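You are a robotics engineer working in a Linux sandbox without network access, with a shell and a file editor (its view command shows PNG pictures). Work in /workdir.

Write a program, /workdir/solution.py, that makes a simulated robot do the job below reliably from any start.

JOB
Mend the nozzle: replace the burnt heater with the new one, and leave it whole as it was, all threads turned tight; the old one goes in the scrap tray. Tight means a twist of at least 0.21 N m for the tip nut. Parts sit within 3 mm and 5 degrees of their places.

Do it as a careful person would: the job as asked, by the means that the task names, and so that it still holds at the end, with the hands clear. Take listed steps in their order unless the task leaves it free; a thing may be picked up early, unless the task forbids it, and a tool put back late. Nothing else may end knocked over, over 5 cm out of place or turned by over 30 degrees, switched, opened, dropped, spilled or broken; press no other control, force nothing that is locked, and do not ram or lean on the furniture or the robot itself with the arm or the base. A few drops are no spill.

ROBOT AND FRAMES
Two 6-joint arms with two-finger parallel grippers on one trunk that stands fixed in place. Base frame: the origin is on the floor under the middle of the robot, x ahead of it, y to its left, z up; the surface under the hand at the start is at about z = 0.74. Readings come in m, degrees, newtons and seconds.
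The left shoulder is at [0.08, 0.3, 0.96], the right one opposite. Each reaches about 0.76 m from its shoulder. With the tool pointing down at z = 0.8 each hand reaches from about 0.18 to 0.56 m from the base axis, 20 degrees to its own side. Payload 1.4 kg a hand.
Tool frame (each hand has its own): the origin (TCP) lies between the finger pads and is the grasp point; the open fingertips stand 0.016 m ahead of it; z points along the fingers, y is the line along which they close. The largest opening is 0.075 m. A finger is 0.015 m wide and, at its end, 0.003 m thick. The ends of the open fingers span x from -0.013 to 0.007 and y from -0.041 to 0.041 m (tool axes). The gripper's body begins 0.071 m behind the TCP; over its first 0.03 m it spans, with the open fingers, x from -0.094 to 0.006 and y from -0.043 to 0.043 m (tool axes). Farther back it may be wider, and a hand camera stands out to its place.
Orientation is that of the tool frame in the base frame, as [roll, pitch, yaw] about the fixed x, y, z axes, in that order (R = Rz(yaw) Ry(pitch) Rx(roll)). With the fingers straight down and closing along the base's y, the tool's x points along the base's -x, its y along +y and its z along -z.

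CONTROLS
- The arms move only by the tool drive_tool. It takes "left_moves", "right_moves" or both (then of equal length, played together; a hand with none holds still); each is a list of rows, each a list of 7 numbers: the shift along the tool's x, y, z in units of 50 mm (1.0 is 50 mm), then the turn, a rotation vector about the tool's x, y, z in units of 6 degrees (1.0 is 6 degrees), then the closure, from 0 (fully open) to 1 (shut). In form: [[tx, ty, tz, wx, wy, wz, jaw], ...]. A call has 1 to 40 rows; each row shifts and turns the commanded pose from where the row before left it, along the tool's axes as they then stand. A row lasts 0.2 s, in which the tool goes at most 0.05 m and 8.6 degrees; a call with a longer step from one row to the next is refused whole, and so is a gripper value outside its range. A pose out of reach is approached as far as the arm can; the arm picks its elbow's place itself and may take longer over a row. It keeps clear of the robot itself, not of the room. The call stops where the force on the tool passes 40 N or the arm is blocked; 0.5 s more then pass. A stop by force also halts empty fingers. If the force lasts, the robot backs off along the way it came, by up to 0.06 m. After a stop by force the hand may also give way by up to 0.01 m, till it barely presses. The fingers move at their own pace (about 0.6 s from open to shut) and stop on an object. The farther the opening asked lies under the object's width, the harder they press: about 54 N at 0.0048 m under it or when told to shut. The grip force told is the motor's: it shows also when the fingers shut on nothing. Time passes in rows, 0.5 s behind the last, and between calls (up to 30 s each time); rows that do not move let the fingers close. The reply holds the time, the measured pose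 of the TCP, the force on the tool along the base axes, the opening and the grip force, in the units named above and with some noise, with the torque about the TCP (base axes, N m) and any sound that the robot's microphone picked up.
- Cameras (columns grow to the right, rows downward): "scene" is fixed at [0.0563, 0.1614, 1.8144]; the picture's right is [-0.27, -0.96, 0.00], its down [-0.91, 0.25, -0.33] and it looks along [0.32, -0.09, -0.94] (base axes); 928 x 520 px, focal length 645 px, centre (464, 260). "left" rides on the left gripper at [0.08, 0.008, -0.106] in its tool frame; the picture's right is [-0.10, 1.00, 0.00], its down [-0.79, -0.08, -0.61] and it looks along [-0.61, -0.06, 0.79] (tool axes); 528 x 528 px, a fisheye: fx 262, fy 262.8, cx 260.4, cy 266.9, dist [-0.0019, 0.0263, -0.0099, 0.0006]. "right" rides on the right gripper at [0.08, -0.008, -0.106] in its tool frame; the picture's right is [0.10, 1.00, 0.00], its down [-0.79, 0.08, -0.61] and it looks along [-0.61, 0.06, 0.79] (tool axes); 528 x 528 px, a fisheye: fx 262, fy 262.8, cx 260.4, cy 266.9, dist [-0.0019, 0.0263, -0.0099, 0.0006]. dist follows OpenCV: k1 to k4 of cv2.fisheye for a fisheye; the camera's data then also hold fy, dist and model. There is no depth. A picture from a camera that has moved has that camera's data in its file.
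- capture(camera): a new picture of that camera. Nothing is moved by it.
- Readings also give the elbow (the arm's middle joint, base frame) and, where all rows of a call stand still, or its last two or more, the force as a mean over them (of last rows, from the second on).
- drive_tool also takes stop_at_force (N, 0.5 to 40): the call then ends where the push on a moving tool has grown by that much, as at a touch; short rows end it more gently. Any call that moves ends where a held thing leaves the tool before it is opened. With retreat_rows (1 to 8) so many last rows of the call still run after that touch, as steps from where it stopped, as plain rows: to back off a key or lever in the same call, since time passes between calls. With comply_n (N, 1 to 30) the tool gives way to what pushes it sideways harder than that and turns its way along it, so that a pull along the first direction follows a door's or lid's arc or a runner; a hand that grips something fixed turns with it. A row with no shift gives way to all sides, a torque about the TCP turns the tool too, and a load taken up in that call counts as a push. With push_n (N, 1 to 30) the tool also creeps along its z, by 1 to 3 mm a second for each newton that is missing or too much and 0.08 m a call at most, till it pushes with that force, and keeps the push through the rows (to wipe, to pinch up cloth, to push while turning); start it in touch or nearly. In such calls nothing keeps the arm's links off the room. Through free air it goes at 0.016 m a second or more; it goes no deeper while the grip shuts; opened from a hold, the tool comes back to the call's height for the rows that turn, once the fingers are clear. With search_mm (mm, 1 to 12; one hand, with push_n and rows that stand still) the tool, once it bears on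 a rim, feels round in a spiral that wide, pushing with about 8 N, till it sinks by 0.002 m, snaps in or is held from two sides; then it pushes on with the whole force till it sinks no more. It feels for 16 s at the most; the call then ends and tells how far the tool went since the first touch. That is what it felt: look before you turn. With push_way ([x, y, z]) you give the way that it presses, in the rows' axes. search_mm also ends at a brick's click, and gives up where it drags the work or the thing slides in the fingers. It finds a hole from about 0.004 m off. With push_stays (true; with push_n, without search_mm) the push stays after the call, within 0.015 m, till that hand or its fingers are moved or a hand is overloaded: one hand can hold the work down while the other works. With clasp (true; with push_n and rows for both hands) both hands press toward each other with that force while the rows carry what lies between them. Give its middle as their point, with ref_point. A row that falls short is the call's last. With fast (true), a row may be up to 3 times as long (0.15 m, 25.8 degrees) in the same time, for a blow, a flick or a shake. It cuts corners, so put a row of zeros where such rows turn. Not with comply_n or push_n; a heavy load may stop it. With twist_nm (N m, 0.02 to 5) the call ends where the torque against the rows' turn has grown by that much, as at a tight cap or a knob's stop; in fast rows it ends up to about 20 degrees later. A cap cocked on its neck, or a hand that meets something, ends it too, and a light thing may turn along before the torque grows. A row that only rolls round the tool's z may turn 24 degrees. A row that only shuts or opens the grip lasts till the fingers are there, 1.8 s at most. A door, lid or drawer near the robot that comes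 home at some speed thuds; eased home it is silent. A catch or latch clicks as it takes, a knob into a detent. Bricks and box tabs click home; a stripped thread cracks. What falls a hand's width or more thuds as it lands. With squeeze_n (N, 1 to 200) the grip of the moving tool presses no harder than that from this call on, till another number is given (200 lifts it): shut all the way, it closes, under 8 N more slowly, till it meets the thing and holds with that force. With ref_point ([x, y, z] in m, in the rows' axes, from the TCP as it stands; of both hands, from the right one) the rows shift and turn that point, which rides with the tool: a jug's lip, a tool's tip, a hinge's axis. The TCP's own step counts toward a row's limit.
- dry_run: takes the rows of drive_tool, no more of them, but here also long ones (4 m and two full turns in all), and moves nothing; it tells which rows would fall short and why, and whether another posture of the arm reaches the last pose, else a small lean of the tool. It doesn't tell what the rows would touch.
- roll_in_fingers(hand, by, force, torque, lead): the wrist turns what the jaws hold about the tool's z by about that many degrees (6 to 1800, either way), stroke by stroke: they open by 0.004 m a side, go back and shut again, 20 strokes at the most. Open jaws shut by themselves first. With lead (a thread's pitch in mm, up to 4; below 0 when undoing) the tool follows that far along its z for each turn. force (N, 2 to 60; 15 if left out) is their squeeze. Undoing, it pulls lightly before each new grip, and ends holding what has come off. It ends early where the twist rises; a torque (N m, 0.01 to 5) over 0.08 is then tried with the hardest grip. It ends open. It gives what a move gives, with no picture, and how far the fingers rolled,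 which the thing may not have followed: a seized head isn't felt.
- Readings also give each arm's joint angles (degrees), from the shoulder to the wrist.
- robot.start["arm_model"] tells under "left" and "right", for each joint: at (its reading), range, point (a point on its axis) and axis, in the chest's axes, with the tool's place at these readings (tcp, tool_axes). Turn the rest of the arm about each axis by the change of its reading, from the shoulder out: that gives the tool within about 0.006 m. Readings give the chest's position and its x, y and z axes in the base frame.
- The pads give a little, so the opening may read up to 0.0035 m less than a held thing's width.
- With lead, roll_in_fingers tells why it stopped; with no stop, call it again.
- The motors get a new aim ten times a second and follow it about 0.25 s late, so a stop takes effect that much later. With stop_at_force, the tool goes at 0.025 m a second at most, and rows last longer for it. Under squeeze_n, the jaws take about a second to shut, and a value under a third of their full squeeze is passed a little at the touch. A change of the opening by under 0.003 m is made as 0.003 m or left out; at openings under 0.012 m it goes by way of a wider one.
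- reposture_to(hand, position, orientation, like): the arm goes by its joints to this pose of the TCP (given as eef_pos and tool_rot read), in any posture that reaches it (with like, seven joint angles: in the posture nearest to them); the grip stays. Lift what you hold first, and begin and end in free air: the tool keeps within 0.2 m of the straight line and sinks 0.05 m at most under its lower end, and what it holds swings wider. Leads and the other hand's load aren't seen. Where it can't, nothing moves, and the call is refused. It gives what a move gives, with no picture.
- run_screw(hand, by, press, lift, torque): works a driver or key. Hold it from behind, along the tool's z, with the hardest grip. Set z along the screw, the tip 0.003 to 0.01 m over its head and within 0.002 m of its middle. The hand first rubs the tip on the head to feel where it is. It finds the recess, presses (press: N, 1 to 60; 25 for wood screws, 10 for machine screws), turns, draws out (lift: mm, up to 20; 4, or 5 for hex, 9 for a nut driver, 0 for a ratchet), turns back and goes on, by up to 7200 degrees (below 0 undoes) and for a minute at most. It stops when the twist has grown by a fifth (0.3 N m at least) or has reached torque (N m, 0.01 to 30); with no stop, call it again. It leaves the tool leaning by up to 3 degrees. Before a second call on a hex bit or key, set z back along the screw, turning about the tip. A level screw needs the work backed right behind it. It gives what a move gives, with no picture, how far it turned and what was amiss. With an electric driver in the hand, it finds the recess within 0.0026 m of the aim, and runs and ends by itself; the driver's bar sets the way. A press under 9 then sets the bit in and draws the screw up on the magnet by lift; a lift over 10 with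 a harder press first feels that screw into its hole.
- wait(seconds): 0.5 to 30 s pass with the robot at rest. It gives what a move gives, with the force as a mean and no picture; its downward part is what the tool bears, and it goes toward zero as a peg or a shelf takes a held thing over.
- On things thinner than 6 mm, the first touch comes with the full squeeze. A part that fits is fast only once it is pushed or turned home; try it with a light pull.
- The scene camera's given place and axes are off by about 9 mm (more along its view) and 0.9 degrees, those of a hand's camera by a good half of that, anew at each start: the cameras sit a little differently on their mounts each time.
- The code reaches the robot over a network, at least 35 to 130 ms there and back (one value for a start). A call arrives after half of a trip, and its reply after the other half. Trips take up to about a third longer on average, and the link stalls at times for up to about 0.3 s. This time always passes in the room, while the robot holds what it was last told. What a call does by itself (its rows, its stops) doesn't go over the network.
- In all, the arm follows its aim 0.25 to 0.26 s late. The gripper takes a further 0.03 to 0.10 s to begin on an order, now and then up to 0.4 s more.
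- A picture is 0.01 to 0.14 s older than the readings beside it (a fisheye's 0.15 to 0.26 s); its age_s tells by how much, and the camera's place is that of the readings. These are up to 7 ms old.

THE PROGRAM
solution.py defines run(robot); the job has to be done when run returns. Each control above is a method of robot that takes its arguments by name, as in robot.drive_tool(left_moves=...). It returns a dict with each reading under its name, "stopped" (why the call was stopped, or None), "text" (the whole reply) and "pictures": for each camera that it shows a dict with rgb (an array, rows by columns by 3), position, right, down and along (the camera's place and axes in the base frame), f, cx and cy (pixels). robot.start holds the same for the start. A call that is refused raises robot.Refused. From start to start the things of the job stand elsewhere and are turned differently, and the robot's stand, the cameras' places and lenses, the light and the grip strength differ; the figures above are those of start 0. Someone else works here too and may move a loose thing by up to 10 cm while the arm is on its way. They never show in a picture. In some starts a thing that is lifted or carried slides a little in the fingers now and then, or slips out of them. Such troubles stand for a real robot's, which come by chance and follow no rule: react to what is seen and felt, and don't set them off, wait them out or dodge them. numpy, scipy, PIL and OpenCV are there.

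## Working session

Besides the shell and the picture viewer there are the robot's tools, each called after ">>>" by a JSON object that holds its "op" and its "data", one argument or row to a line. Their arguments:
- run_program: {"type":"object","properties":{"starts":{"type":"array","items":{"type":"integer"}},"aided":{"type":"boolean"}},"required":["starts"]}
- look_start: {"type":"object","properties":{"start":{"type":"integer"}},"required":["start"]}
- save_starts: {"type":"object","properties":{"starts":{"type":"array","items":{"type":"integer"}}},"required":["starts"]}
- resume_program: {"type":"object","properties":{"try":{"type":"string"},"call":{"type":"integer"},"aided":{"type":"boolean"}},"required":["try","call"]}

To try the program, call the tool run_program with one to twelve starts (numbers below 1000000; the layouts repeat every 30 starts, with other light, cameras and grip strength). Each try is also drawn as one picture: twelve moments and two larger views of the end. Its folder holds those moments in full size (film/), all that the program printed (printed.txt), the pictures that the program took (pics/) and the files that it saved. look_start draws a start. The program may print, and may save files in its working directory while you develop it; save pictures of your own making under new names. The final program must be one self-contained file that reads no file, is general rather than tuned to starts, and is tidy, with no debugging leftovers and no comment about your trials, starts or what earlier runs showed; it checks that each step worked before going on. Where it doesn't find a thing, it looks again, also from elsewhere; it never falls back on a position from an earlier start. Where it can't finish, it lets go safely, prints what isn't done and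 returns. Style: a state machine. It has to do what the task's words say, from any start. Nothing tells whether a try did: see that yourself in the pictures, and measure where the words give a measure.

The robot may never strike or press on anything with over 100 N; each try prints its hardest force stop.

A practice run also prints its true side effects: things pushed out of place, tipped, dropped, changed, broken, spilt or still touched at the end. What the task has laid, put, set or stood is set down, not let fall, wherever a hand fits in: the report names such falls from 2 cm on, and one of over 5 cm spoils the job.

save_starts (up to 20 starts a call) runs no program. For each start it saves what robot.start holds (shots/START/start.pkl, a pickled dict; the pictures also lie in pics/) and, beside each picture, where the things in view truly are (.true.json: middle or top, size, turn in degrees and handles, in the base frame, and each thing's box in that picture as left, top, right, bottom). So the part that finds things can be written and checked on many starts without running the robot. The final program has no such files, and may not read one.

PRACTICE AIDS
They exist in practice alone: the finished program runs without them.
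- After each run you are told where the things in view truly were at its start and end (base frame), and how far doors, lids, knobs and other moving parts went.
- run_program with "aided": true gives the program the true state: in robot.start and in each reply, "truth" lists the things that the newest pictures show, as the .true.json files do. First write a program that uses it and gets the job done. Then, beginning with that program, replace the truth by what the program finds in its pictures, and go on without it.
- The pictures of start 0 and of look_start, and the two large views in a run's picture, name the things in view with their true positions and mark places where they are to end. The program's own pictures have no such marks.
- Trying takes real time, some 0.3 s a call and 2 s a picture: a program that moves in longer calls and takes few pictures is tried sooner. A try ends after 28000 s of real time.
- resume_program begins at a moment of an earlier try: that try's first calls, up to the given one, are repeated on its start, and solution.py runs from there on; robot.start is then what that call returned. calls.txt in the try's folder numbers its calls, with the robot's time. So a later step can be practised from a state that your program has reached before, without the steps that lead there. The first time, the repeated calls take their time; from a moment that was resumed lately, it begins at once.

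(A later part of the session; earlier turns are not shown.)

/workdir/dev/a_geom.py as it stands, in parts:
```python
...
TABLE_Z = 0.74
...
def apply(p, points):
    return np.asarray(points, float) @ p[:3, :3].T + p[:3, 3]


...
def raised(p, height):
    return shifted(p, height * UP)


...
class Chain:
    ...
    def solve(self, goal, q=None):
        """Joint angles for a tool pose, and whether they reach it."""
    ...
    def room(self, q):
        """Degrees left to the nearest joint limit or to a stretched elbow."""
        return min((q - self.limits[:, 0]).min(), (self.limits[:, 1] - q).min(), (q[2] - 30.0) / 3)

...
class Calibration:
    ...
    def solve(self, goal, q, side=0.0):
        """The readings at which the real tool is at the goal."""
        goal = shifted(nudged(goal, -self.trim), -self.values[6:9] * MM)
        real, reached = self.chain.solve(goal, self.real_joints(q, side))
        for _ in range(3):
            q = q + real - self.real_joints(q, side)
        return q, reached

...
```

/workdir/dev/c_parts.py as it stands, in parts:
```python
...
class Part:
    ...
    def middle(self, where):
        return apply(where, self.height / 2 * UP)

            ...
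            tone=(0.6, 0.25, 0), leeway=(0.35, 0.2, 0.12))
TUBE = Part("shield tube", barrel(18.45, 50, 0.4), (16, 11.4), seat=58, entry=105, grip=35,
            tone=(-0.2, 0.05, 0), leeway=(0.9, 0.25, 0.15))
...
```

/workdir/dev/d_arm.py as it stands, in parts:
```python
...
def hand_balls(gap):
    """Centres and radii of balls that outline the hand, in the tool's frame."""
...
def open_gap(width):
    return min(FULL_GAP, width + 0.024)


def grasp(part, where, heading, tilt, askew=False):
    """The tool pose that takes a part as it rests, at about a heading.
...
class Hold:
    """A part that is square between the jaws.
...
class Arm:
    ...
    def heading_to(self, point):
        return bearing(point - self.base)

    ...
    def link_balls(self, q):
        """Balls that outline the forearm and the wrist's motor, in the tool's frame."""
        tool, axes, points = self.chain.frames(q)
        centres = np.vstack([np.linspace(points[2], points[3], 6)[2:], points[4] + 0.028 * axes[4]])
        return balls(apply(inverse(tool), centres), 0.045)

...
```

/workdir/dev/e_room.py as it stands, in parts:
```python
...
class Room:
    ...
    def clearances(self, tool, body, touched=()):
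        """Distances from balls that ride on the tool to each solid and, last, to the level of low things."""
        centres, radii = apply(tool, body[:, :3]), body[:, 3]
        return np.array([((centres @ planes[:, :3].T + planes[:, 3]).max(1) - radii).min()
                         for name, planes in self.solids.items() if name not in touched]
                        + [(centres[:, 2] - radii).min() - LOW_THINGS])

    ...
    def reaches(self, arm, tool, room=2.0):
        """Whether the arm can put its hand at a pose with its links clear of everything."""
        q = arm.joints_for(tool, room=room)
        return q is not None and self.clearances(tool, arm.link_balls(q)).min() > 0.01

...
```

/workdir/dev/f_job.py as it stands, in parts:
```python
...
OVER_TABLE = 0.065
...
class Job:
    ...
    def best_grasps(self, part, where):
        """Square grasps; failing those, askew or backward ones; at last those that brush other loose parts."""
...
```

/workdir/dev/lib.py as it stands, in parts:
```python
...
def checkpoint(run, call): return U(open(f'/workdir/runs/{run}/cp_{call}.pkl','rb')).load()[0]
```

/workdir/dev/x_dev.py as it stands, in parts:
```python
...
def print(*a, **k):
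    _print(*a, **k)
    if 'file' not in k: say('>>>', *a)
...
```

```bash
cd /workdir/dev && grep "==\|>>>\|lay\|spot" /workdir/runs/039_start6/dev.txt | cut -c1-200 | head -26
```

```text
[ 406    0.0] == seek part=burnt heater arm=left stack=0 cpu=0
[ 415  718.7]   lay burnt heater [413.4  34.5 754.5] axis=[-0.17  0.98  0.01] err=[-0.2  0.9  0.5] truetilt=90 [(0.48, 0), (0.48, 0), (0.31, 0), (0.31, 0)]
[ 415  718.7]   lay burnt heater [415.4  35.9 756.4] axis=[-0.06  1.   -0.  ] err=[1.8 2.3 2.4] truetilt=90 [(0.48, 0), (0.48, 0), (0.31, 0), (0.31, 0)]
[ 442  788.4]   lay burnt heater [410.4  40.9 754.1] axis=[-0.2   0.98  0.  ] err=[-3.2  7.3  0.1] truetilt=90 [(0.42, 0), (0.38, 0), (0.24, 0), (0.24, 1)]
[ 442  788.4] == pick_up part=burnt heater arm=left stack=0 cpu=28
[ 447  803.7]   spot burnt heater r=0.025 -> False False ('true', array([413.6,  33.6, 754. ]), 90, [(0.04, 0)])
[ 447  803.7]   spot burnt heater r=0.125 -> False False ('true', array([413.6,  33.6, 754. ]), 90, [(0.07, 1), (0.07, 1), (0.07, 0), (0.07, 0)])
[ 450  808.4]   spot burnt heater r=0.025 -> False False ('true', array([413.6,  33.6, 754. ]), 90, [(0.05, 0)])
[ 450  808.4]   spot burnt heater r=0.125 -> False False ('true', array([413.6,  33.6, 754. ]), 90, [(0.08, 0), (0.08, 0), (0.07, 1), (0.05, 0)])
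[ 457  818.0] == park part=burnt heater arm=left stack=0 cpu=34
[ 471  840.4]   spot burnt heater r=0.075 -> True [358.2 -40.2 756.5] axis=[-0.87  0.5  -0.02] err=[-0.9 -0.   2.1] truetilt=90 scores=[(0.88, 0), (0.16, 0), (0.14, 0), (0.09, 1)]
[ 471  840.4] == pick_up part=burnt heater arm=left stack=0 cpu=36
[ 475  850.5]   spot burnt heater r=0.025 -> True [358.7 -41.1 754. ] axis=[-0.86  0.5   0.01] err=[-0.3 -0.8  0.1] truetilt=90 scores=[(0.75, 0), (0.19, 0), (0.19, 0), (0.09, 0)]
[ 478  853.3]   spot burnt heater r=0.025 -> True [358.  -40.7 754.2] axis=[-0.86  0.51  0.01] err=[-1.  -0.4  0.4] truetilt=90 scores=[(0.73, 0), (0.42, 0), (0.32, 0), (0.08, 0)]
[ 484  860.2] == park part=burnt heater arm=left stack=0 cpu=37
[ 497  879.4]   spot burnt heater r=0.075 -> True [332.1 -35.  741.6] axis=[-0. -0.  1.] err=[-0.3 -1.6  1.1] truetilt=0 scores=[(0.84, 1), (0.22, 1), (0.18, 1), (0.11, 1)]
[ 497  879.4] == pick_up part=burnt heater arm=left stack=0 cpu=38
[ 501  889.5]   spot burnt heater r=0.025 -> True [332.4 -33.8 739.6] axis=[ 0. -0.  1.] err=[ 0.1 -0.4 -0.9] truetilt=0 scores=[(0.75, 1)]
[ 504  892.3]   spot burnt heater r=0.025 -> True [332.1 -33.9 739. ] axis=[ 0. -0.  1.] err=[-0.2 -0.6 -1.5] truetilt=0 scores=[(0.75, 1)]
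[ 511  899.9] == scrap part=burnt heater arm=left stack=0 cpu=40
[ 524  917.5]   spot burnt heater r=0.025 -> True [546.3 -40.3 742.5] axis=[-0. -0.  1.] err=[-0.2  2.4 -1. ] truetilt=0 scores=[(0.72, 1)]
[ 524  917.5] == pick_up part=new heater arm=left stack=0 cpu=41
[ 528  923.6]   spot new heater r=0.025 -> True [381.2  11.9 738.6] axis=[0. 0. 1.] err=[ 0.5 -0.3 -1.9] truetilt=0 scores=[(0.58, 1)]
[ 529  924.8] == pick_up part=new heater arm=left stack=0 cpu=42
[ 533  929.8]   spot new heater r=0.025 -> True [381.1  11.9 738.8] axis=[ 0. -0.  1.] err=[ 0.3 -0.4 -1.7] truetilt=0 scores=[(0.62, 1)]
[ 536  932.4]   spot new heater r=0.025 -> True [380.8  12.1 739.3] axis=[ 0.01 -0.    1.  ] err=[ 0.1 -0.2 -1.2] truetilt=0 scores=[(0.65, 1)]
```

```bash
cd /workdir/dev && grep "==\|>>>\|lay\|spot" /workdir/runs/037_start2/dev.txt | cut -c1-200 | sed -n 16,75p | sed 's/shield tube/T/g; s/array//; s/ arm=/ /; s/ stack=1//'
```

```text
[ 828 2388.0] == pick_up part=T left cpu=1089
[ 832 2396.4]   spot T r=0.025 -> False False ('true', ([178.1, 114.7, 759. ]), 90, [(0.17, 0), (0.16, 0), (0.16, 0), (0.13, 0)])
[ 832 2396.4]   spot T r=0.125 -> True [158.6 131.  760.4] axis=[ 0.75 -0.67 -0.  ] err=[-0.9 -0.3  1.3] truetilt=90 scores=[(0.65, 0), (0.65, 0), (0.64, 0), (0.64, 0)]
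[ 833 2402.8] == pick_up part=T left cpu=1095
[ 837 2411.8]   spot T r=0.025 -> False False ('true', ([178.1, 114.7, 759. ]), 90, [(0.07, 0), (0.07, 0), (0.07, 0), (0.07, 0)])
[ 837 2411.8]   spot T r=0.125 -> False False ('true', ([178.1, 114.7, 759. ]), 90, [(0.09, 0), (0.09, 0), (0.08, 0), (0.07, 0)])
[ 840 2418.1]   spot T r=0.025 -> False False ('true', ([178.1, 114.7, 759. ]), 90, [(0.03, 0), (0.03, 0)])
[ 840 2418.1]   spot T r=0.125 -> False False ('true', ([178.1, 114.7, 759. ]), 90, [(0.07, 0), (0.07, 0), (0.05, 0), (0.05, 0)])
[ 847 2428.2] == park part=T left cpu=1102
[ 860 2450.6]   spot T r=0.075 -> True [393.5 118.6 755.2] axis=[-0.99 -0.11  0.02] err=[-1.5 -0.4 -3.4] truetilt=90 scores=[(0.37, 0), (0.33, 0), (0.23, 1), (0.22, -1)]
[ 860 2450.6] == pick_up part=T left cpu=1106
[ 865 2466.6]   spot T r=0.025 -> True [340.7 113.9 755.6] axis=[0.99 0.11 0.01] err=[-4.5  0.5 -3.3] truetilt=90 scores=[(0.43, 0), (0.26, 0), (0.23, 0), (0.21, 0)]
[ 866 2468.1] == pick_up part=T left cpu=1107
[ 870 2474.8]   spot T r=0.025 -> True [347.  113.6 755.1] axis=[ 0.99  0.11 -0.01] err=[ 1.7  0.2 -4.2] truetilt=90 scores=[(0.51, 0), (0.51, 0), (0.21, 0), (0.19, 0)]
[ 873 2477.8]   spot T r=0.025 -> True [347.6 111.  754.8] axis=[0.98 0.18 0.01] err=[ 2.1 -0.8 -3.9] truetilt=90 scores=[(0.28, 0), (0.2, 0), (0.18, 0), (0.18, 0)]
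[ 881 2486.5] == park part=T left cpu=1109
[ 897 2507.3]   spot T r=0.075 -> True [453.9 257.1 755.6] axis=[ 1.   -0.02 -0.  ] err=[-1.2  1.1 -3.5] truetilt=90 scores=[(0.28, 0), (0.27, 0), (0.24, 0), (0.19, 0)]
[ 897 2507.3] == pick_up part=T left cpu=1111
[ 901 2517.8]   spot T r=0.025 -> True [456.3 257.4 759.2] axis=[ 1.   -0.07  0.  ] err=[1.1 0.2 0.3] truetilt=90 scores=[(0.46, 0), (0.45, 0), (0.3, 0), (0.17, 0)]
[ 904 2520.7]   spot T r=0.025 -> True [455.4 255.3 759.1] axis=[ 1.   -0.08  0.02] err=[ 0.2 -2.1  0.7] truetilt=90 scores=[(0.56, 0), (0.31, 0), (0.27, 0), (0.22, 0)]
[ 913 2530.9] == park part=T left cpu=1113
[ 928 2551.8]   spot T r=0.075 -> True [350.8 138.3 754.5] axis=[ 0.87 -0.49  0.01] err=[ 3.4 -2.2 -4.1] truetilt=90 scores=[(0.51, 0), (0.23, 0), (0.15, 0), (0.14, 0)]
[ 928 2551.8] == pick_up part=T left cpu=1117
[ 932 2562.5]   spot T r=0.025 -> True [350.6 139.3 753.9] axis=[ 0.87 -0.49  0.01] err=[ 3.1 -1.3 -4.9] truetilt=90 scores=[(0.41, 0), (0.31, 0), (0.16, 0), (0.16, 0)]
[ 935 2565.4]   spot T r=0.025 -> True [350.4 138.8 754.1] axis=[ 0.88 -0.48  0.02] err=[ 3.1 -1.4 -4.3] truetilt=90 scores=[(0.53, 0), (0.38, 0), (0.22, 0), (0.21, 0)]
[ 943 2574.7] == park part=T left cpu=1119
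[ 958 2593.5]   spot T r=0.075 -> False False ('true', ([490.1, 253.3, 759. ]), 90, [(0.26, 0), (0.25, 0), (0.24, 0), (0.19, 0)])
[ 958 2593.5] >>> Trouble: the T doesn't show where it was set down.
[ 958 2593.5] == recover part=T left cpu=1121
[ 960 2597.2] == seek part=T left cpu=1121
[ 963 2603.8]   lay T [492.8 255.8 754.9] axis=[ 1.   -0.08 -0.  ] err=[ 2.7  2.4 -4.1] truetilt=90 [(0.48, 0), (0.29, -1), (0.28, -1), (0.25, -1)]
[ 963 2603.8] == pick_up part=T left cpu=1136
[ 967 2623.9]   spot T r=0.025 -> True [466.3 256.2 761. ] axis=[ 1.   -0.09  0.  ] err=[1.1 0.7 2.1] truetilt=90 scores=[(0.45, 0), (0.31, 0), (0.26, 0), (0.2, 0)]
[ 970 2626.7]   spot T r=0.025 -> True [466.1 256.3 760.5] axis=[ 1.   -0.1   0.02] err=[0.8 0.6 2. ] truetilt=90 scores=[(0.53, 0), (0.33, 0), (0.3, 0), (0.16, 0)]
[ 980 2638.0] == park part=T left cpu=1137
[ 994 2656.5]   spot T r=0.075 -> True [352.4 137.1 756.4] axis=[ 0.87 -0.49 -0.01] err=[ 2.  -1.3 -2.9] truetilt=90 scores=[(0.48, 0), (0.27, 0), (0.17, 0), (0.13, 0)]
[ 994 2656.5] == pick_up part=T left cpu=1140
[ 998 2666.7]   spot T r=0.025 -> True [353.2 137.2 754.3] axis=[ 0.88 -0.48  0.01] err=[ 2.9 -1.  -4.3] truetilt=90 scores=[(0.43, 0), (0.26, 0), (0.15, 0), (0.14, 0)]
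[1001 2669.5]   spot T r=0.025 -> True [353.1 137.5 755.1] axis=[ 0.88 -0.48  0.02] err=[ 2.9 -0.7 -3.4] truetilt=90 scores=[(0.42, 0), (0.29, 0), (0.19, 0), (0.16, 0)]
[1007 2677.0] == park part=T left cpu=1142
[1021 2695.6]   spot T r=0.075 -> False False ('true', ([491.1, 254.3, 759. ]), 90, [(0.26, 0), (0.25, 0), (0.2, 0), (0.18, 0)])
[1021 2695.6] >>> Trouble: the T doesn't show where it was set down.
[1021 2695.6] == recover part=T left cpu=1144
[1023 2698.9] == seek part=T left cpu=1144
[1026 2705.5]   lay T [493.2 256.8 755.8] axis=[ 1.   -0.08  0.  ] err=[ 2.   2.5 -3.2] truetilt=90 [(0.45, 0), (0.26, -1), (0.25, -1), (0.25, -1)]
[1026 2705.5] == pick_up part=T left cpu=1158
[1030 2725.1]   spot T r=0.025 -> True [467.2 257.1 760.9] axis=[ 1.   -0.08  0.  ] err=[1.  0.8 2. ] truetilt=90 scores=[(0.47, 0), (0.31, 0), (0.26, 0), (0.19, 0)]
[1033 2728.0]   spot T r=0.025 -> True [467.1 256.9 760.6] axis=[ 1.   -0.09  0.02] err=[0.9 0.3 2.1] truetilt=90 scores=[(0.52, 0), (0.32, 0), (0.31, 0), (0.24, 0)]
[1043 2739.1] == park part=T left cpu=1160
[1058 2759.2]   spot T r=0.075 -> True [350.5 138.  756.6] axis=[ 0.87 -0.49 -0.01] err=[ 2.1 -1.4 -2.7] truetilt=90 scores=[(0.47, 0), (0.24, 0), (0.17, 0), (0.16, 0)]
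[1058 2759.2] == pick_up part=T left cpu=1163
[1062 2769.6]   spot T r=0.025 -> True [351.5 138.3 754.6] axis=[ 0.86 -0.51  0.01] err=[ 2.9 -1.6 -4.2] truetilt=90 scores=[(0.38, 0), (0.25, 0), (0.17, 0), (0.16, 0)]
[1065 2772.4]   spot T r=0.025 -> True [351.  138.1 755.3] axis=[ 0.88 -0.48  0.02] err=[ 2.8 -1.1 -3.3] truetilt=90 scores=[(0.56, 0), (0.35, 0), (0.17, 0), (0.15, 1)]
[1072 2780.1] == park part=T left cpu=1164
[1086 2798.0]   spot T r=0.075 -> False False ('true', ([481.1, 251.4, 759. ]), 90, [(0.26, 0), (0.24, 0), (0.24, 0), (0.21, 0)])
[1086 2798.0] >>> Trouble: the T doesn't show where it was set down.
[1086 2798.0] == recover part=T left cpu=1167
[1088 2801.2] == seek part=T left cpu=1167
[1091 2807.7]   lay T [483.  253.8 755.6] axis=[ 1.   -0.09 -0.  ] err=[ 1.9  2.4 -3.4] truetilt=90 [(0.41, 0), (0.25, -1), (0.23, 1), (0.23, -1)]
[1091 2807.7] == pick_up part=T left cpu=1181
```

```bash
cd /workdir/dev && awk -F'[][ ]+' '$2>=928 && $2<=996' /workdir/runs/037_start2/dev.txt | cut -c1-250 | sed 's/shield tube/T/g; s/array//; s/ arm=/ /; s/ stack=1//; s/trim=\[[^]]*\]//; s/lag=\[[^]]*\]//; s/Mz=[^ ]*//' | head -70
```

```text
[ 928 2551.8]   look#88 sighted=True 
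[ 928 2551.8]   spot T r=0.075 -> True [350.8 138.3 754.5] axis=[ 0.87 -0.49  0.01] err=[ 3.4 -2.2 -4.1] truetilt=90 scores=[(0.51, 0), (0.23, 0), (0.15, 0), (0.14, 0)]
[ 928 2551.8] == pick_up part=T left cpu=1117
[ 929 2555.6]       l n=0 grip=[-88.8  69.6  91.4] hd=-29.1  F=[ 0.  0. -0.]  gap=60.8 
[ 930 2561.4]       l n=25 grip=[-90.9  70.5  79.7] hd=-29.3  F=[-0.  0.  0.]  gap=60.8 
[ 932 2562.5]   look#89 sighted=False 
[ 932 2562.5]   spot T r=0.025 -> True [350.6 139.3 753.9] axis=[ 0.87 -0.49  0.01] err=[ 3.1 -1.3 -4.9] truetilt=90 scores=[(0.41, 0), (0.31, 0), (0.16, 0), (0.16, 0)]
[ 933 2564.3]       l n=3 grip=[-92.3  71.3  45.9] hd=-29.3  F=[-1.  0.  1.]  gap=60.8 
[ 935 2565.4]   look#90 sighted=False 
[ 935 2565.4]   spot T r=0.025 -> True [350.4 138.8 754.1] axis=[ 0.88 -0.48  0.02] err=[ 3.1 -1.4 -4.3] truetilt=90 scores=[(0.53, 0), (0.38, 0), (0.22, 0), (0.21, 0)]
[ 936 2567.2]       l n=3 grip=[-94.7  72.8  12.6] hd=-29.1  F=[-1.  0. -0.]  gap=60.8 
[ 937 2568.2]       l n=1 grip=[-91.2  70.7  13.4] hd=-28.5  F=[ 1. -0. -1.]  gap=60.8 
[ 938 2569.2]       l n=1 grip=[-92.3  72.   13.7] hd=-28.6  F=[-0.  1. -1.]  gap=60.8 
[ 939 2570.0]       l n=1 grip=[-92.7  71.8  13.5] hd=-28.6  F=[ 1. -1.  0.]  gap=60.8 
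[ 940 2572.1]       l n=0 grip=[-92.8  71.9  13.4] hd=-28.6  F=[-0. -0. -0.]  gap=35.6 {'squeeze_n': 40}
[ 941 2573.6]       l n=4 foot=[-126.    90.1   75.9] hd=-28.7  F=[-1.  1. -3.]  gap=35.6 
[ 943 2574.7]   look#91 sighted=False  held share=0.64 foot_in_tool=[32.9  0.  -2.9] axis=[-0.972 -0.006  0.234] lean=90.0 foot=[-126.2   90.3   76.5] err=[ 2.  -1.6 -2.5] truetilt=91
[ 943 2574.7] == park part=T left cpu=1119
[ 944 2579.5]       l n=17 foot=[-20.  207.4  73.3] hd=-6.1  F=[-0. -1. -1.]  gap=35.6 
[ 947 2581.3]   look#92 sighted=False  held share=0.71 foot_in_tool=[35.4  0.2 -6.2] axis=[-0.966 -0.008  0.259] lean=58.9 foot=[-24.6 208.   73.3] err=[ 0.1  0.5 -2.8] truetilt=58
[ 948 2583.1]       l n=3 foot=[-20.6 207.8  18.3] hd=-6.1  F=[ 0.  0. -0.]  gap=35.6 
[ 949 2584.5]       l n=3 foot=[-19.5 207.9  12. ] hd=-6.0  F=[ 0. -0. -0.]  gap=35.6 
[ 950 2585.6]       l n=2 foot=[-14.9 207.4  11.4] hd=-6.0  F=[-0.  0.  0.]  gap=35.6 
[ 951 2586.6]       l n=1 foot=[-12.1 207.4  10.8] hd=-6.0  F=[ 0. -1.  1.]  gap=35.6 
[ 952 2587.8]       l n=2 foot=[-10.3 207.2  10.2] hd=-6.0  F=[-1. -0.  2.]  gap=35.6 
[ 953 2589.1]       l n=3 foot=[ -7.  206.8   9.9] hd=-6.0  F=[-2. -0.  4.]  gap=35.6 
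[ 954 2589.9]       l n=1 foot=[ -6.5 206.5  10.4] hd=-6.1  F=[-0. -0.  1.]  gap=35.6 
[ 955 2590.9]       l n=0 grip=[ 25.8 203.3  29.6] hd=-5.9  F=[1. 0. 1.]  gap=60.8 
[ 956 2592.4]       l n=4 grip=[ 23.2 203.3  94.1] hd=-6.0  F=[-0.  0. -1.]  gap=60.8 
[ 958 2593.5]   look#93 sighted=False 
[ 958 2593.5]   spot T r=0.075 -> False False ('true', ([490.1, 253.3, 759. ]), 90, [(0.26, 0), (0.25, 0), (0.24, 0), (0.19, 0)])
[ 958 2593.5] >>> Trouble: the T doesn't show where it was set down.
[ 958 2593.5] == recover part=T left cpu=1121
[ 959 2596.1]       l n=1 grip=[ 22.2 203.1  93.3] hd=-6.2  F=[ 1. -0.  0.]  gap=60.8 
[ 960 2597.2]       l n=1 grip=[ 22.2 203.3  93.3] hd=-6.1  F=[ 1. -1. -2.]  gap=60.8 
[ 960 2597.2] == seek part=T left cpu=1121
[ 961 2602.8]       l n=24 grip=[-42.8 210.4 208.9] hd=-6.1  F=[ 0.  1. -1.]  gap=60.8 
[ 963 2603.8]   look#94 sighted=True 
[ 963 2603.8]   tray True [ 487.2 -230.1  740.3]
[ 963 2603.8]   lay T [492.8 255.8 754.9] axis=[ 1.   -0.08 -0.  ] err=[ 2.7  2.4 -4.1] truetilt=90 [(0.48, 0), (0.29, -1), (0.28, -1), (0.25, -1)]
[ 963 2603.8] == pick_up part=T left cpu=1136
[ 964 2620.1]       l n=0 grip=[-44.2 210.9 214.2] hd=-6.1  F=[-0.  1. -1.]  gap=60.8 
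[ 965 2622.8]       l n=10 grip=[ 28.5 202.5  79.6] hd=-4.9  F=[-2.  0.  0.]  gap=60.8 
[ 967 2623.9]   look#95 sighted=True 
[ 967 2623.9]   spot T r=0.025 -> True [466.3 256.2 761. ] axis=[ 1.   -0.09  0.  ] err=[1.1 0.7 2.1] truetilt=90 scores=[(0.45, 0), (0.31, 0), (0.26, 0), (0.2, 0)]
[ 968 2625.7]       l n=3 grip=[ 29.  202.3  55. ] hd=-4.8  F=[ 0. -0.  2.]  gap=60.8 
[ 970 2626.7]   look#96 sighted=True 
[ 970 2626.7]   spot T r=0.025 -> True [466.1 256.3 760.5] axis=[ 1.   -0.1   0.02] err=[0.8 0.6 2. ] truetilt=90 scores=[(0.53, 0), (0.33, 0), (0.3, 0), (0.16, 0)]
[ 971 2628.5]       l n=3 grip=[ 29.9 204.8  23.2] hd=-5.0  F=[ 0.  0. -0.]  gap=60.8 
[ 972 2629.4]       l n=1 grip=[ 26.9 202.8  19.9] hd=-5.4  F=[ 1. -0.  1.]  gap=60.8 
[ 973 2630.4]       l n=1 grip=[ 25.8 202.4  19.6] hd=-5.4  F=[-2.  0. -0.]  gap=60.8 
[ 974 2631.4]       l n=1 grip=[ 28.  200.7  20. ] hd=-5.6  F=[ 1. -1. -0.]  gap=60.8 
[ 975 2632.3]       l n=1 grip=[ 28.3 202.5  20. ] hd=-5.5  F=[ 2. -1. -1.]  gap=60.8 
[ 976 2633.1]       l n=1 grip=[ 27.  202.6  19.5] hd=-5.3  F=[1. 1. 0.]  gap=60.8 
[ 977 2635.4]       l n=0 grip=[ 27.3 202.3  19.3] hd=-5.5  F=[-2. -0.  0.]  gap=35.6 {'squeeze_n': 40}
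[ 978 2636.9]       l n=4 foot=[-11.  206.   78.6] hd=-5.4  F=[-1. -0. -2.]  gap=35.6 
[ 980 2638.0]   look#97 sighted=True  held share=0.68 foot_in_tool=[32.4 -0.4 -4. ] axis=[-0.971  0.003  0.24 ] lean=90.5 foot=[-10.8 205.2  77.3] err=[ 1.5 -1.2  2.1] truetilt=91
[ 980 2638.0] == park part=T left cpu=1137
[ 981 2643.7]       l n=22 foot=[-129.3   91.6   74.5] hd=-28.9  F=[ 2. -1. -3.]  gap=35.6 
[ 984 2645.6]   look#98 sighted=True  held share=0.65 foot_in_tool=[32.5 -0.4 -4.2] axis=[-0.971  0.004  0.239] lean=57.1 foot=[-127.4   91.9   71.7] err=[ 2.4 -1.8 -0.7] truetilt=58
[ 985 2647.3]       l n=3 foot=[-129.4   91.    18.1] hd=-29.1  F=[ 0. -0.  1.]  gap=35.6 
[ 986 2648.7]       l n=3 foot=[-124.5   88.4   13.3] hd=-29.0  F=[-0.  0.  1.]  gap=35.6 
[ 987 2649.6]       l n=1 foot=[-121.7   86.6   13. ] hd=-29.1  F=[0. 0. 2.]  gap=35.6 
[ 988 2650.8]       l n=2 foot=[-120.    85.9   12.4] hd=-29.1  F=[-1.  1.  4.]  gap=35.6 
[ 989 2652.2]       l n=3 foot=[-116.4   83.8   11.7] hd=-29.1  F=[-1.  0.  5.]  gap=35.6 
[ 990 2653.0]       l n=1 foot=[-116.    83.1   12.4] hd=-29.2  F=[ 0. -0.  1.]  gap=35.6 
[ 991 2653.9]       l n=0 grip=[-89.9  69.5  30. ] hd=-29.1  F=[0. 0. 0.]  gap=60.4 
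[ 992 2655.5]       l n=4 grip=[-90.2  69.6  94.5] hd=-29.2  F=[ 0. -0. -2.]  gap=60.4 
[ 994 2656.5]   look#99 sighted=True 
[ 994 2656.5]   spot T r=0.075 -> True [352.4 137.1 756.4] axis=[ 0.87 -0.49 -0.01] err=[ 2.  -1.3 -2.9] truetilt=90 scores=[(0.48, 0), (0.27, 0), (0.17, 0), (0.13, 0)]
```

```bash
cd /workdir/dev && cat > t32.py <<'E'
from lib import *
for c in (928, 963):
    job = checkpoint('037_start2', c)
    w = job.loose[TUBE]
    print(c, TUBE.middle(w), w[:3,2])
    for arm, tilt, heading, askew in job.best_grasps(TUBE, w):
        tool = grasp(TUBE, w, heading, tilt, askew)
        print('  ', arm.side, tilt, round(heading), 'hold tilt', round(Hold(TUBE, w, tool).tilt), 'easy', job.room.reaches(arm, raised(tool, OVER_TABLE), room=4))
    arm = job.arms[0]
    for t in (15, 0, -15, -25):
        tool = grasp(TUBE, w, arm.heading_to(TUBE.middle(w)), -t)
        for r in (0, OVER_TABLE):
            q, ok = arm.calibration.solve(raised(tool, r), arm.q, 0)
            b = hand_balls(open_gap(TUBE.width))
            print('    hand tilt', t, r, q.round(0), ok, round(arm.chain.room(q), 1), 'links', round(job.room.clearances(raised(tool,r), arm.link_balls(q)).min()*1000), 'hand', (job.room.clearances(raised(tool,r), b, (TUBE,))[:-1]*1000).round(), round(((apply(tool, b[:, :3])[:, 2] - 1.5 * b[:, 3]).min() - TABLE_Z)*1000))
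    print([getattr(k,'name',k) for k in job.room.solids if k is not TUBE], arm.chain.limits if hasattr(arm.chain,'limits') else '')
E
python3 t32.py; sed -n 60,219p a_geom.py
```

```text
928 [0.3725 0.126  0.7549] [ 0.8711 -0.4909  0.0148]
   left -15 -29 hold tilt 104 easy True
    hand tilt 15 0 [ 28.  34. 112.  20.  89.  -1.] True 27.3 links 20 hand [ 17.  50.  24. 141. 200. 200. 200. 326.  39.  34.  65. 259.  95.] 5
    hand tilt 15 0.065 [ 28.  26. 107.  32.  89.  -1.] True 25.8 links 80 hand [ 54.  75.  36. 163. 200. 200. 200. 326.  57.  64.  95. 264.  95.] 5
    hand tilt 0 0 [29. 46. 91. 44. 89. -1.] True 20.4 links -8 hand [ 12.  27.   4. 117. 190. 190. 190. 316.  43.  35.  68. 245. 119.] 7
    hand tilt 0 0.065 [29. 39. 87. 55. 89. -1.] True 18.9 links 57 hand [ 56.  74.  11. 140. 190. 190. 190. 316.  56.  66.  96. 245. 119.] 7
    hand tilt -15 0 [29. 62. 66. 69. 89. -1.] True 11.9 links -15 hand [ 10.   3. -25.  97. 181. 181. 181. 307.  41.  34.  71. 236. 149.] 6
    hand tilt -15 0.065 [29. 56. 61. 79. 89. -1.] True 9.2 links 23 hand [ 55.  63.  -9. 120. 183. 183. 183. 307.  59.  66.  97. 236. 149.] 6
    hand tilt -25 0 [29. 77. 41. 89. 89. -1.] True -0.9 links -1 hand [  7. -17. -47.  87. 161. 161. 161. 287.  41.  33.  72. 227. 170.] 5
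    hand tilt -25 0.065 [29. 72. 36. 99. 89. -1.] True -10.7 links 19 hand [ 54.  48. -25. 109. 176. 176. 176. 287.  60.  65.  98. 233. 170.] 5
['plate', 'block', 'post', 'leaflet', 'front wall', 'back wall', 'left wall', 'right wall', 'tip cap', 'tip nut', 'insulating ring', 'burnt heater', 'stand'] [[-148.  173.]
 [ -88.  118.]
 [   2.  175.]
 [ -88.   88.]
 [   2.  178.]
 [-118.  118.]]
963 [0.4928 0.2558 0.7549] [ 0.9967 -0.0816 -0.0017]
   left -15 -5 hold tilt 105 easy True
    hand tilt 15 0 [ 6. 48. 87. 30. 90.  1.] True 19.1 links 43 hand [ 72. 120. 127.  42. 359. 359. 359. 485.  62.  46. 201. 411. 202.] 5
    hand tilt 15 0.065 [ 6. 42. 83. 41. 90.  1.] True 17.5 links 65 hand [ 90. 138. 127.  61. 359. 359. 359. 485. 127.  77. 243. 411. 202.] 5
    hand tilt 0 0 [ 6. 64. 57. 59. 90.  1.] True 9.1 links -10 hand [ 68. 116. 130.  17. 357. 357. 357. 483.  88.  49. 227. 411. 230.] 7
    hand tilt 0 0.065 [ 6. 59. 51. 70. 90.  1.] True 6.9 links 12 hand [ 88. 138. 130.  38. 357. 357. 357. 483. 137.  77. 250. 411. 230.] 7
    hand tilt -15 0 [  6. 112.  19. 481.  89.   1.] False -393.4 links -24 hand [ 67. 105. 133.  -3. 356. 356. 356. 482. 106.  48. 251. 411. 264.] 6
    hand tilt -15 0.065 [  6. 111.  19. 495.  89.   1.] False -406.5 links -24 hand [ 86. 138. 133.  18. 356. 356. 356. 482. 135.  77. 255. 411. 264.] 6
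    hand tilt -25 0 [  5. 124.  19. 497.  89.   1.] False -409.3 links -27 hand [ 68. 104. 135. -28. 356. 356. 356. 482. 121.  47. 254. 411. 288.] 5
    hand tilt -25 0.065 [  5. 117.  19. 502.  89.   1.] False -414.3 links -27 hand [ 82. 134. 135. -14. 356. 356. 356. 482. 135.  78. 254. 411. 288.] 5
['plate', 'block', 'post', 'leaflet', 'front wall', 'back wall', 'left wall', 'right wall', 'tip cap', 'tip nut', 'insulating ring', 'burnt heater', 'stand'] [[-148.  173.]
 [ -88.  118.]
 [   2.  175.]
 [ -88.   88.]
 [   2.  178.]
 [-118.  118.]]


def nudged(p, step):
    """Shift a pose by step[:3] and turn it about its own origin by step[3:]."""
    return pose(p[:3, 3] + step[:3], turn(step[3:]) @ p[:3, :3])


def difference(a, b):
    """The step that nudges b onto a."""
    return np.r_[a[:3, 3] - b[:3, 3], turn_of(a[:3, :3] @ b[:3, :3].T)]


def hand_axes(heading, tilt):
    """Fingers down and leaning by tilt toward the heading, jaws level."""
    return turn([0, 0, heading]) @ turn([0, -tilt, 0]) @ np.diag([-1.0, 1.0, -1.0])


def bearing(v):
    return math.degrees(math.atan2(v[1], v[0]))


def heading_of(tool):
    return wrapped(bearing(tool[:3, 1]) - 90)


def direction(heading):
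    return np.array([math.cos(math.radians(heading)), math.sin(math.radians(heading)), 0.0])


def over(where, half_x, half_y, points):
    """Whether points lie over a rectangle round a pose."""
    return (np.abs(apply(inverse(where), points)[..., :2]) < [half_x, half_y]).all(-1)


def wrapped(angle, period=360.0):
    return (angle + period / 2) % period - period / 2


# ---------------------------------------------------------------------------
# Kinematics, with the errors that lie between the readings and the real hand
# ---------------------------------------------------------------------------
JOINTS = [0, 1, 3, 4, 5, 6]


class Chain:
    """The arm as its readings describe it."""

    def __init__(self, start, side):
        model = start["arm_model"][side]
        chest = np.array(start["chest position"], float)
        chest = np.round(chest, 3)
        self.rest = np.array(model["at"], float)[JOINTS]
        self.limits = np.array(model["range"], float)[JOINTS]
        self.points = np.array(model["point"], float)[JOINTS] + chest
        self.axes = unit(np.array(model["axis"], float)[JOINTS])
        axes = Rotation.from_matrix(np.array(model["tool_axes"]).T).as_matrix()
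        self.tool = pose(np.array(model["tcp"]) + chest, axes)

    def frames(self, q):
        """Tool pose, and each joint's axis and a point on it."""
        rotation, shift = np.eye(3), np.zeros(3)
        axes, points = np.empty((6, 3)), np.empty((6, 3))
        for j in range(6):
            axes[j] = rotation @ self.axes[j]
            points[j] = rotation @ self.points[j] + shift
            rotation = rotation @ turn(self.axes[j] * (q[j] - self.rest[j]))
            shift = points[j] - rotation @ self.points[j]
        return pose(shift, rotation) @ self.tool, axes, points

    def forward(self, q):
        return self.frames(q)[0]

    def jacobian(self, q):
        """Step of the tool (m, degrees) for a degree of each joint."""
        tool, axes, points = self.frames(q)
        return tool, np.vstack([np.radians(np.cross(axes, tool[:3, 3] - points).T), axes.T])

    def solve(self, goal, q=None):
        """Joint angles for a tool pose, and whether they reach it."""
        q = self.rest.copy() if q is None else np.array(q, float)
        weight = np.array([200.0] * 3 + [1.0] * 3)
        for _ in range(40):
            tool, jac = self.jacobian(q)
            error = difference(goal, tool) * weight
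            if np.abs(error).max() < 2e-3:
                return q, True
            jac = jac * weight[:, None]
            step = np.linalg.solve(jac.T @ jac + 1e-4 * np.eye(6), jac.T @ error)
            q = q + step * min(1.0, 20.0 / np.abs(step).max())
            q[2] = max(q[2], 18.0)
        return q, False

    def within_limits(self, q):
        return np.clip(q, self.limits[:, 0] + 0.3, self.limits[:, 1] - 0.3)

    def room(self, q):
        """Degrees left to the nearest joint limit or to a stretched elbow."""
        return min((q - self.limits[:, 0]).min(), (self.limits[:, 1] - q).min(), (q[2] - 30.0) / 3)

    def weight_torques(self, q):
        tool, axes, points = self.frames(q)
        centres = np.array([(points[1] + points[2]) / 2, (points[2] + points[3]) / 2,
                            (points[3] + points[4]) / 2, points[5], apply(tool, [-0.035, 0, -0.09])])
        weights = -9.81 * np.array([1.4, 1.0, 0.45, 0.4, 0.7])
        torques = np.zeros(6)
        for j in range(1, 5):
            lever = weights[j - 1:] @ (centres[j - 1:] - points[j])
            torques[j] = axes[j, 0] * lever[1] - axes[j, 1] * lever[0]
        return torques


class Calibration:
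    """Joint offsets, sag and a shift, fitted to hand poses seen by the camera."""

    PRIOR = np.r_[np.zeros(9), 0.07, 0.2, 0.5, 1.3]
    SPREAD = np.r_[3, 0.8, 0.8, 3, 2, 2, 20, 20, 10, 0.03, 0.12, 0.15, 0.25]
    NOISE = np.array([1.2 * MM] * 3 + [0.2] * 3)
    PLAY = -0.16

    def __init__(self, chain):
        self.chain = chain
        self.values = self.PRIOR.copy()
        self.sightings = []
        self.trim = np.zeros(6)

    def real_joints(self, q, side):
        sag = np.r_[0, self.values[9:], 0] * self.chain.weight_torques(q)
        return q + self.values[:6] + sag + np.r_[self.PLAY * side, np.zeros(5)]

    def modelled(self, q, side):
        return shifted(self.chain.forward(self.real_joints(q, side)), self.values[6:9] * MM)

    def forward(self, q, side):
        """Real tool pose; side tells which way the first joint last moved."""
        return nudged(self.modelled(q, side), self.trim)

    def solve(self, goal, q, side=0.0):
        """The readings at which the real tool is at the goal."""
        goal = shifted(nudged(goal, -self.trim), -self.values[6:9] * MM)
        real, reached = self.chain.solve(goal, self.real_joints(q, side))
        for _ in range(3):
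            q = q + real - self.real_joints(q, side)
        return q, reached

    def learn(self, q, side, seen, trust=0.9):
        """Take in a sighting; trust is the share of what the model then misses that is kept as trim."""
        self.sightings = [s for s in self.sightings if np.abs(s[0] - q).max() > 4][-24:]
        self.sightings.append((q.copy(), side, seen))
        for _ in range(2):
            rows = [np.diag(1 / self.SPREAD)]
            errors = [(self.PRIOR - self.values) / self.SPREAD]
            for joints, way, where in self.sightings:
                jac = self.chain.jacobian(self.real_joints(joints, way))[1]
                sag = (jac * self.chain.weight_torques(joints))[:, 1:5]
                rows.append(np.hstack([jac, np.eye(6)[:, :3] * MM, sag]) / self.NOISE[:, None])
                errors.append(difference(where, self.modelled(joints, way)) / self.NOISE)
            self.values = self.values + np.linalg.lstsq(np.vstack(rows), np.concatenate(errors), rcond=None)[0]
        self.trim = trust * difference(seen, self.modelled(q, side))
```

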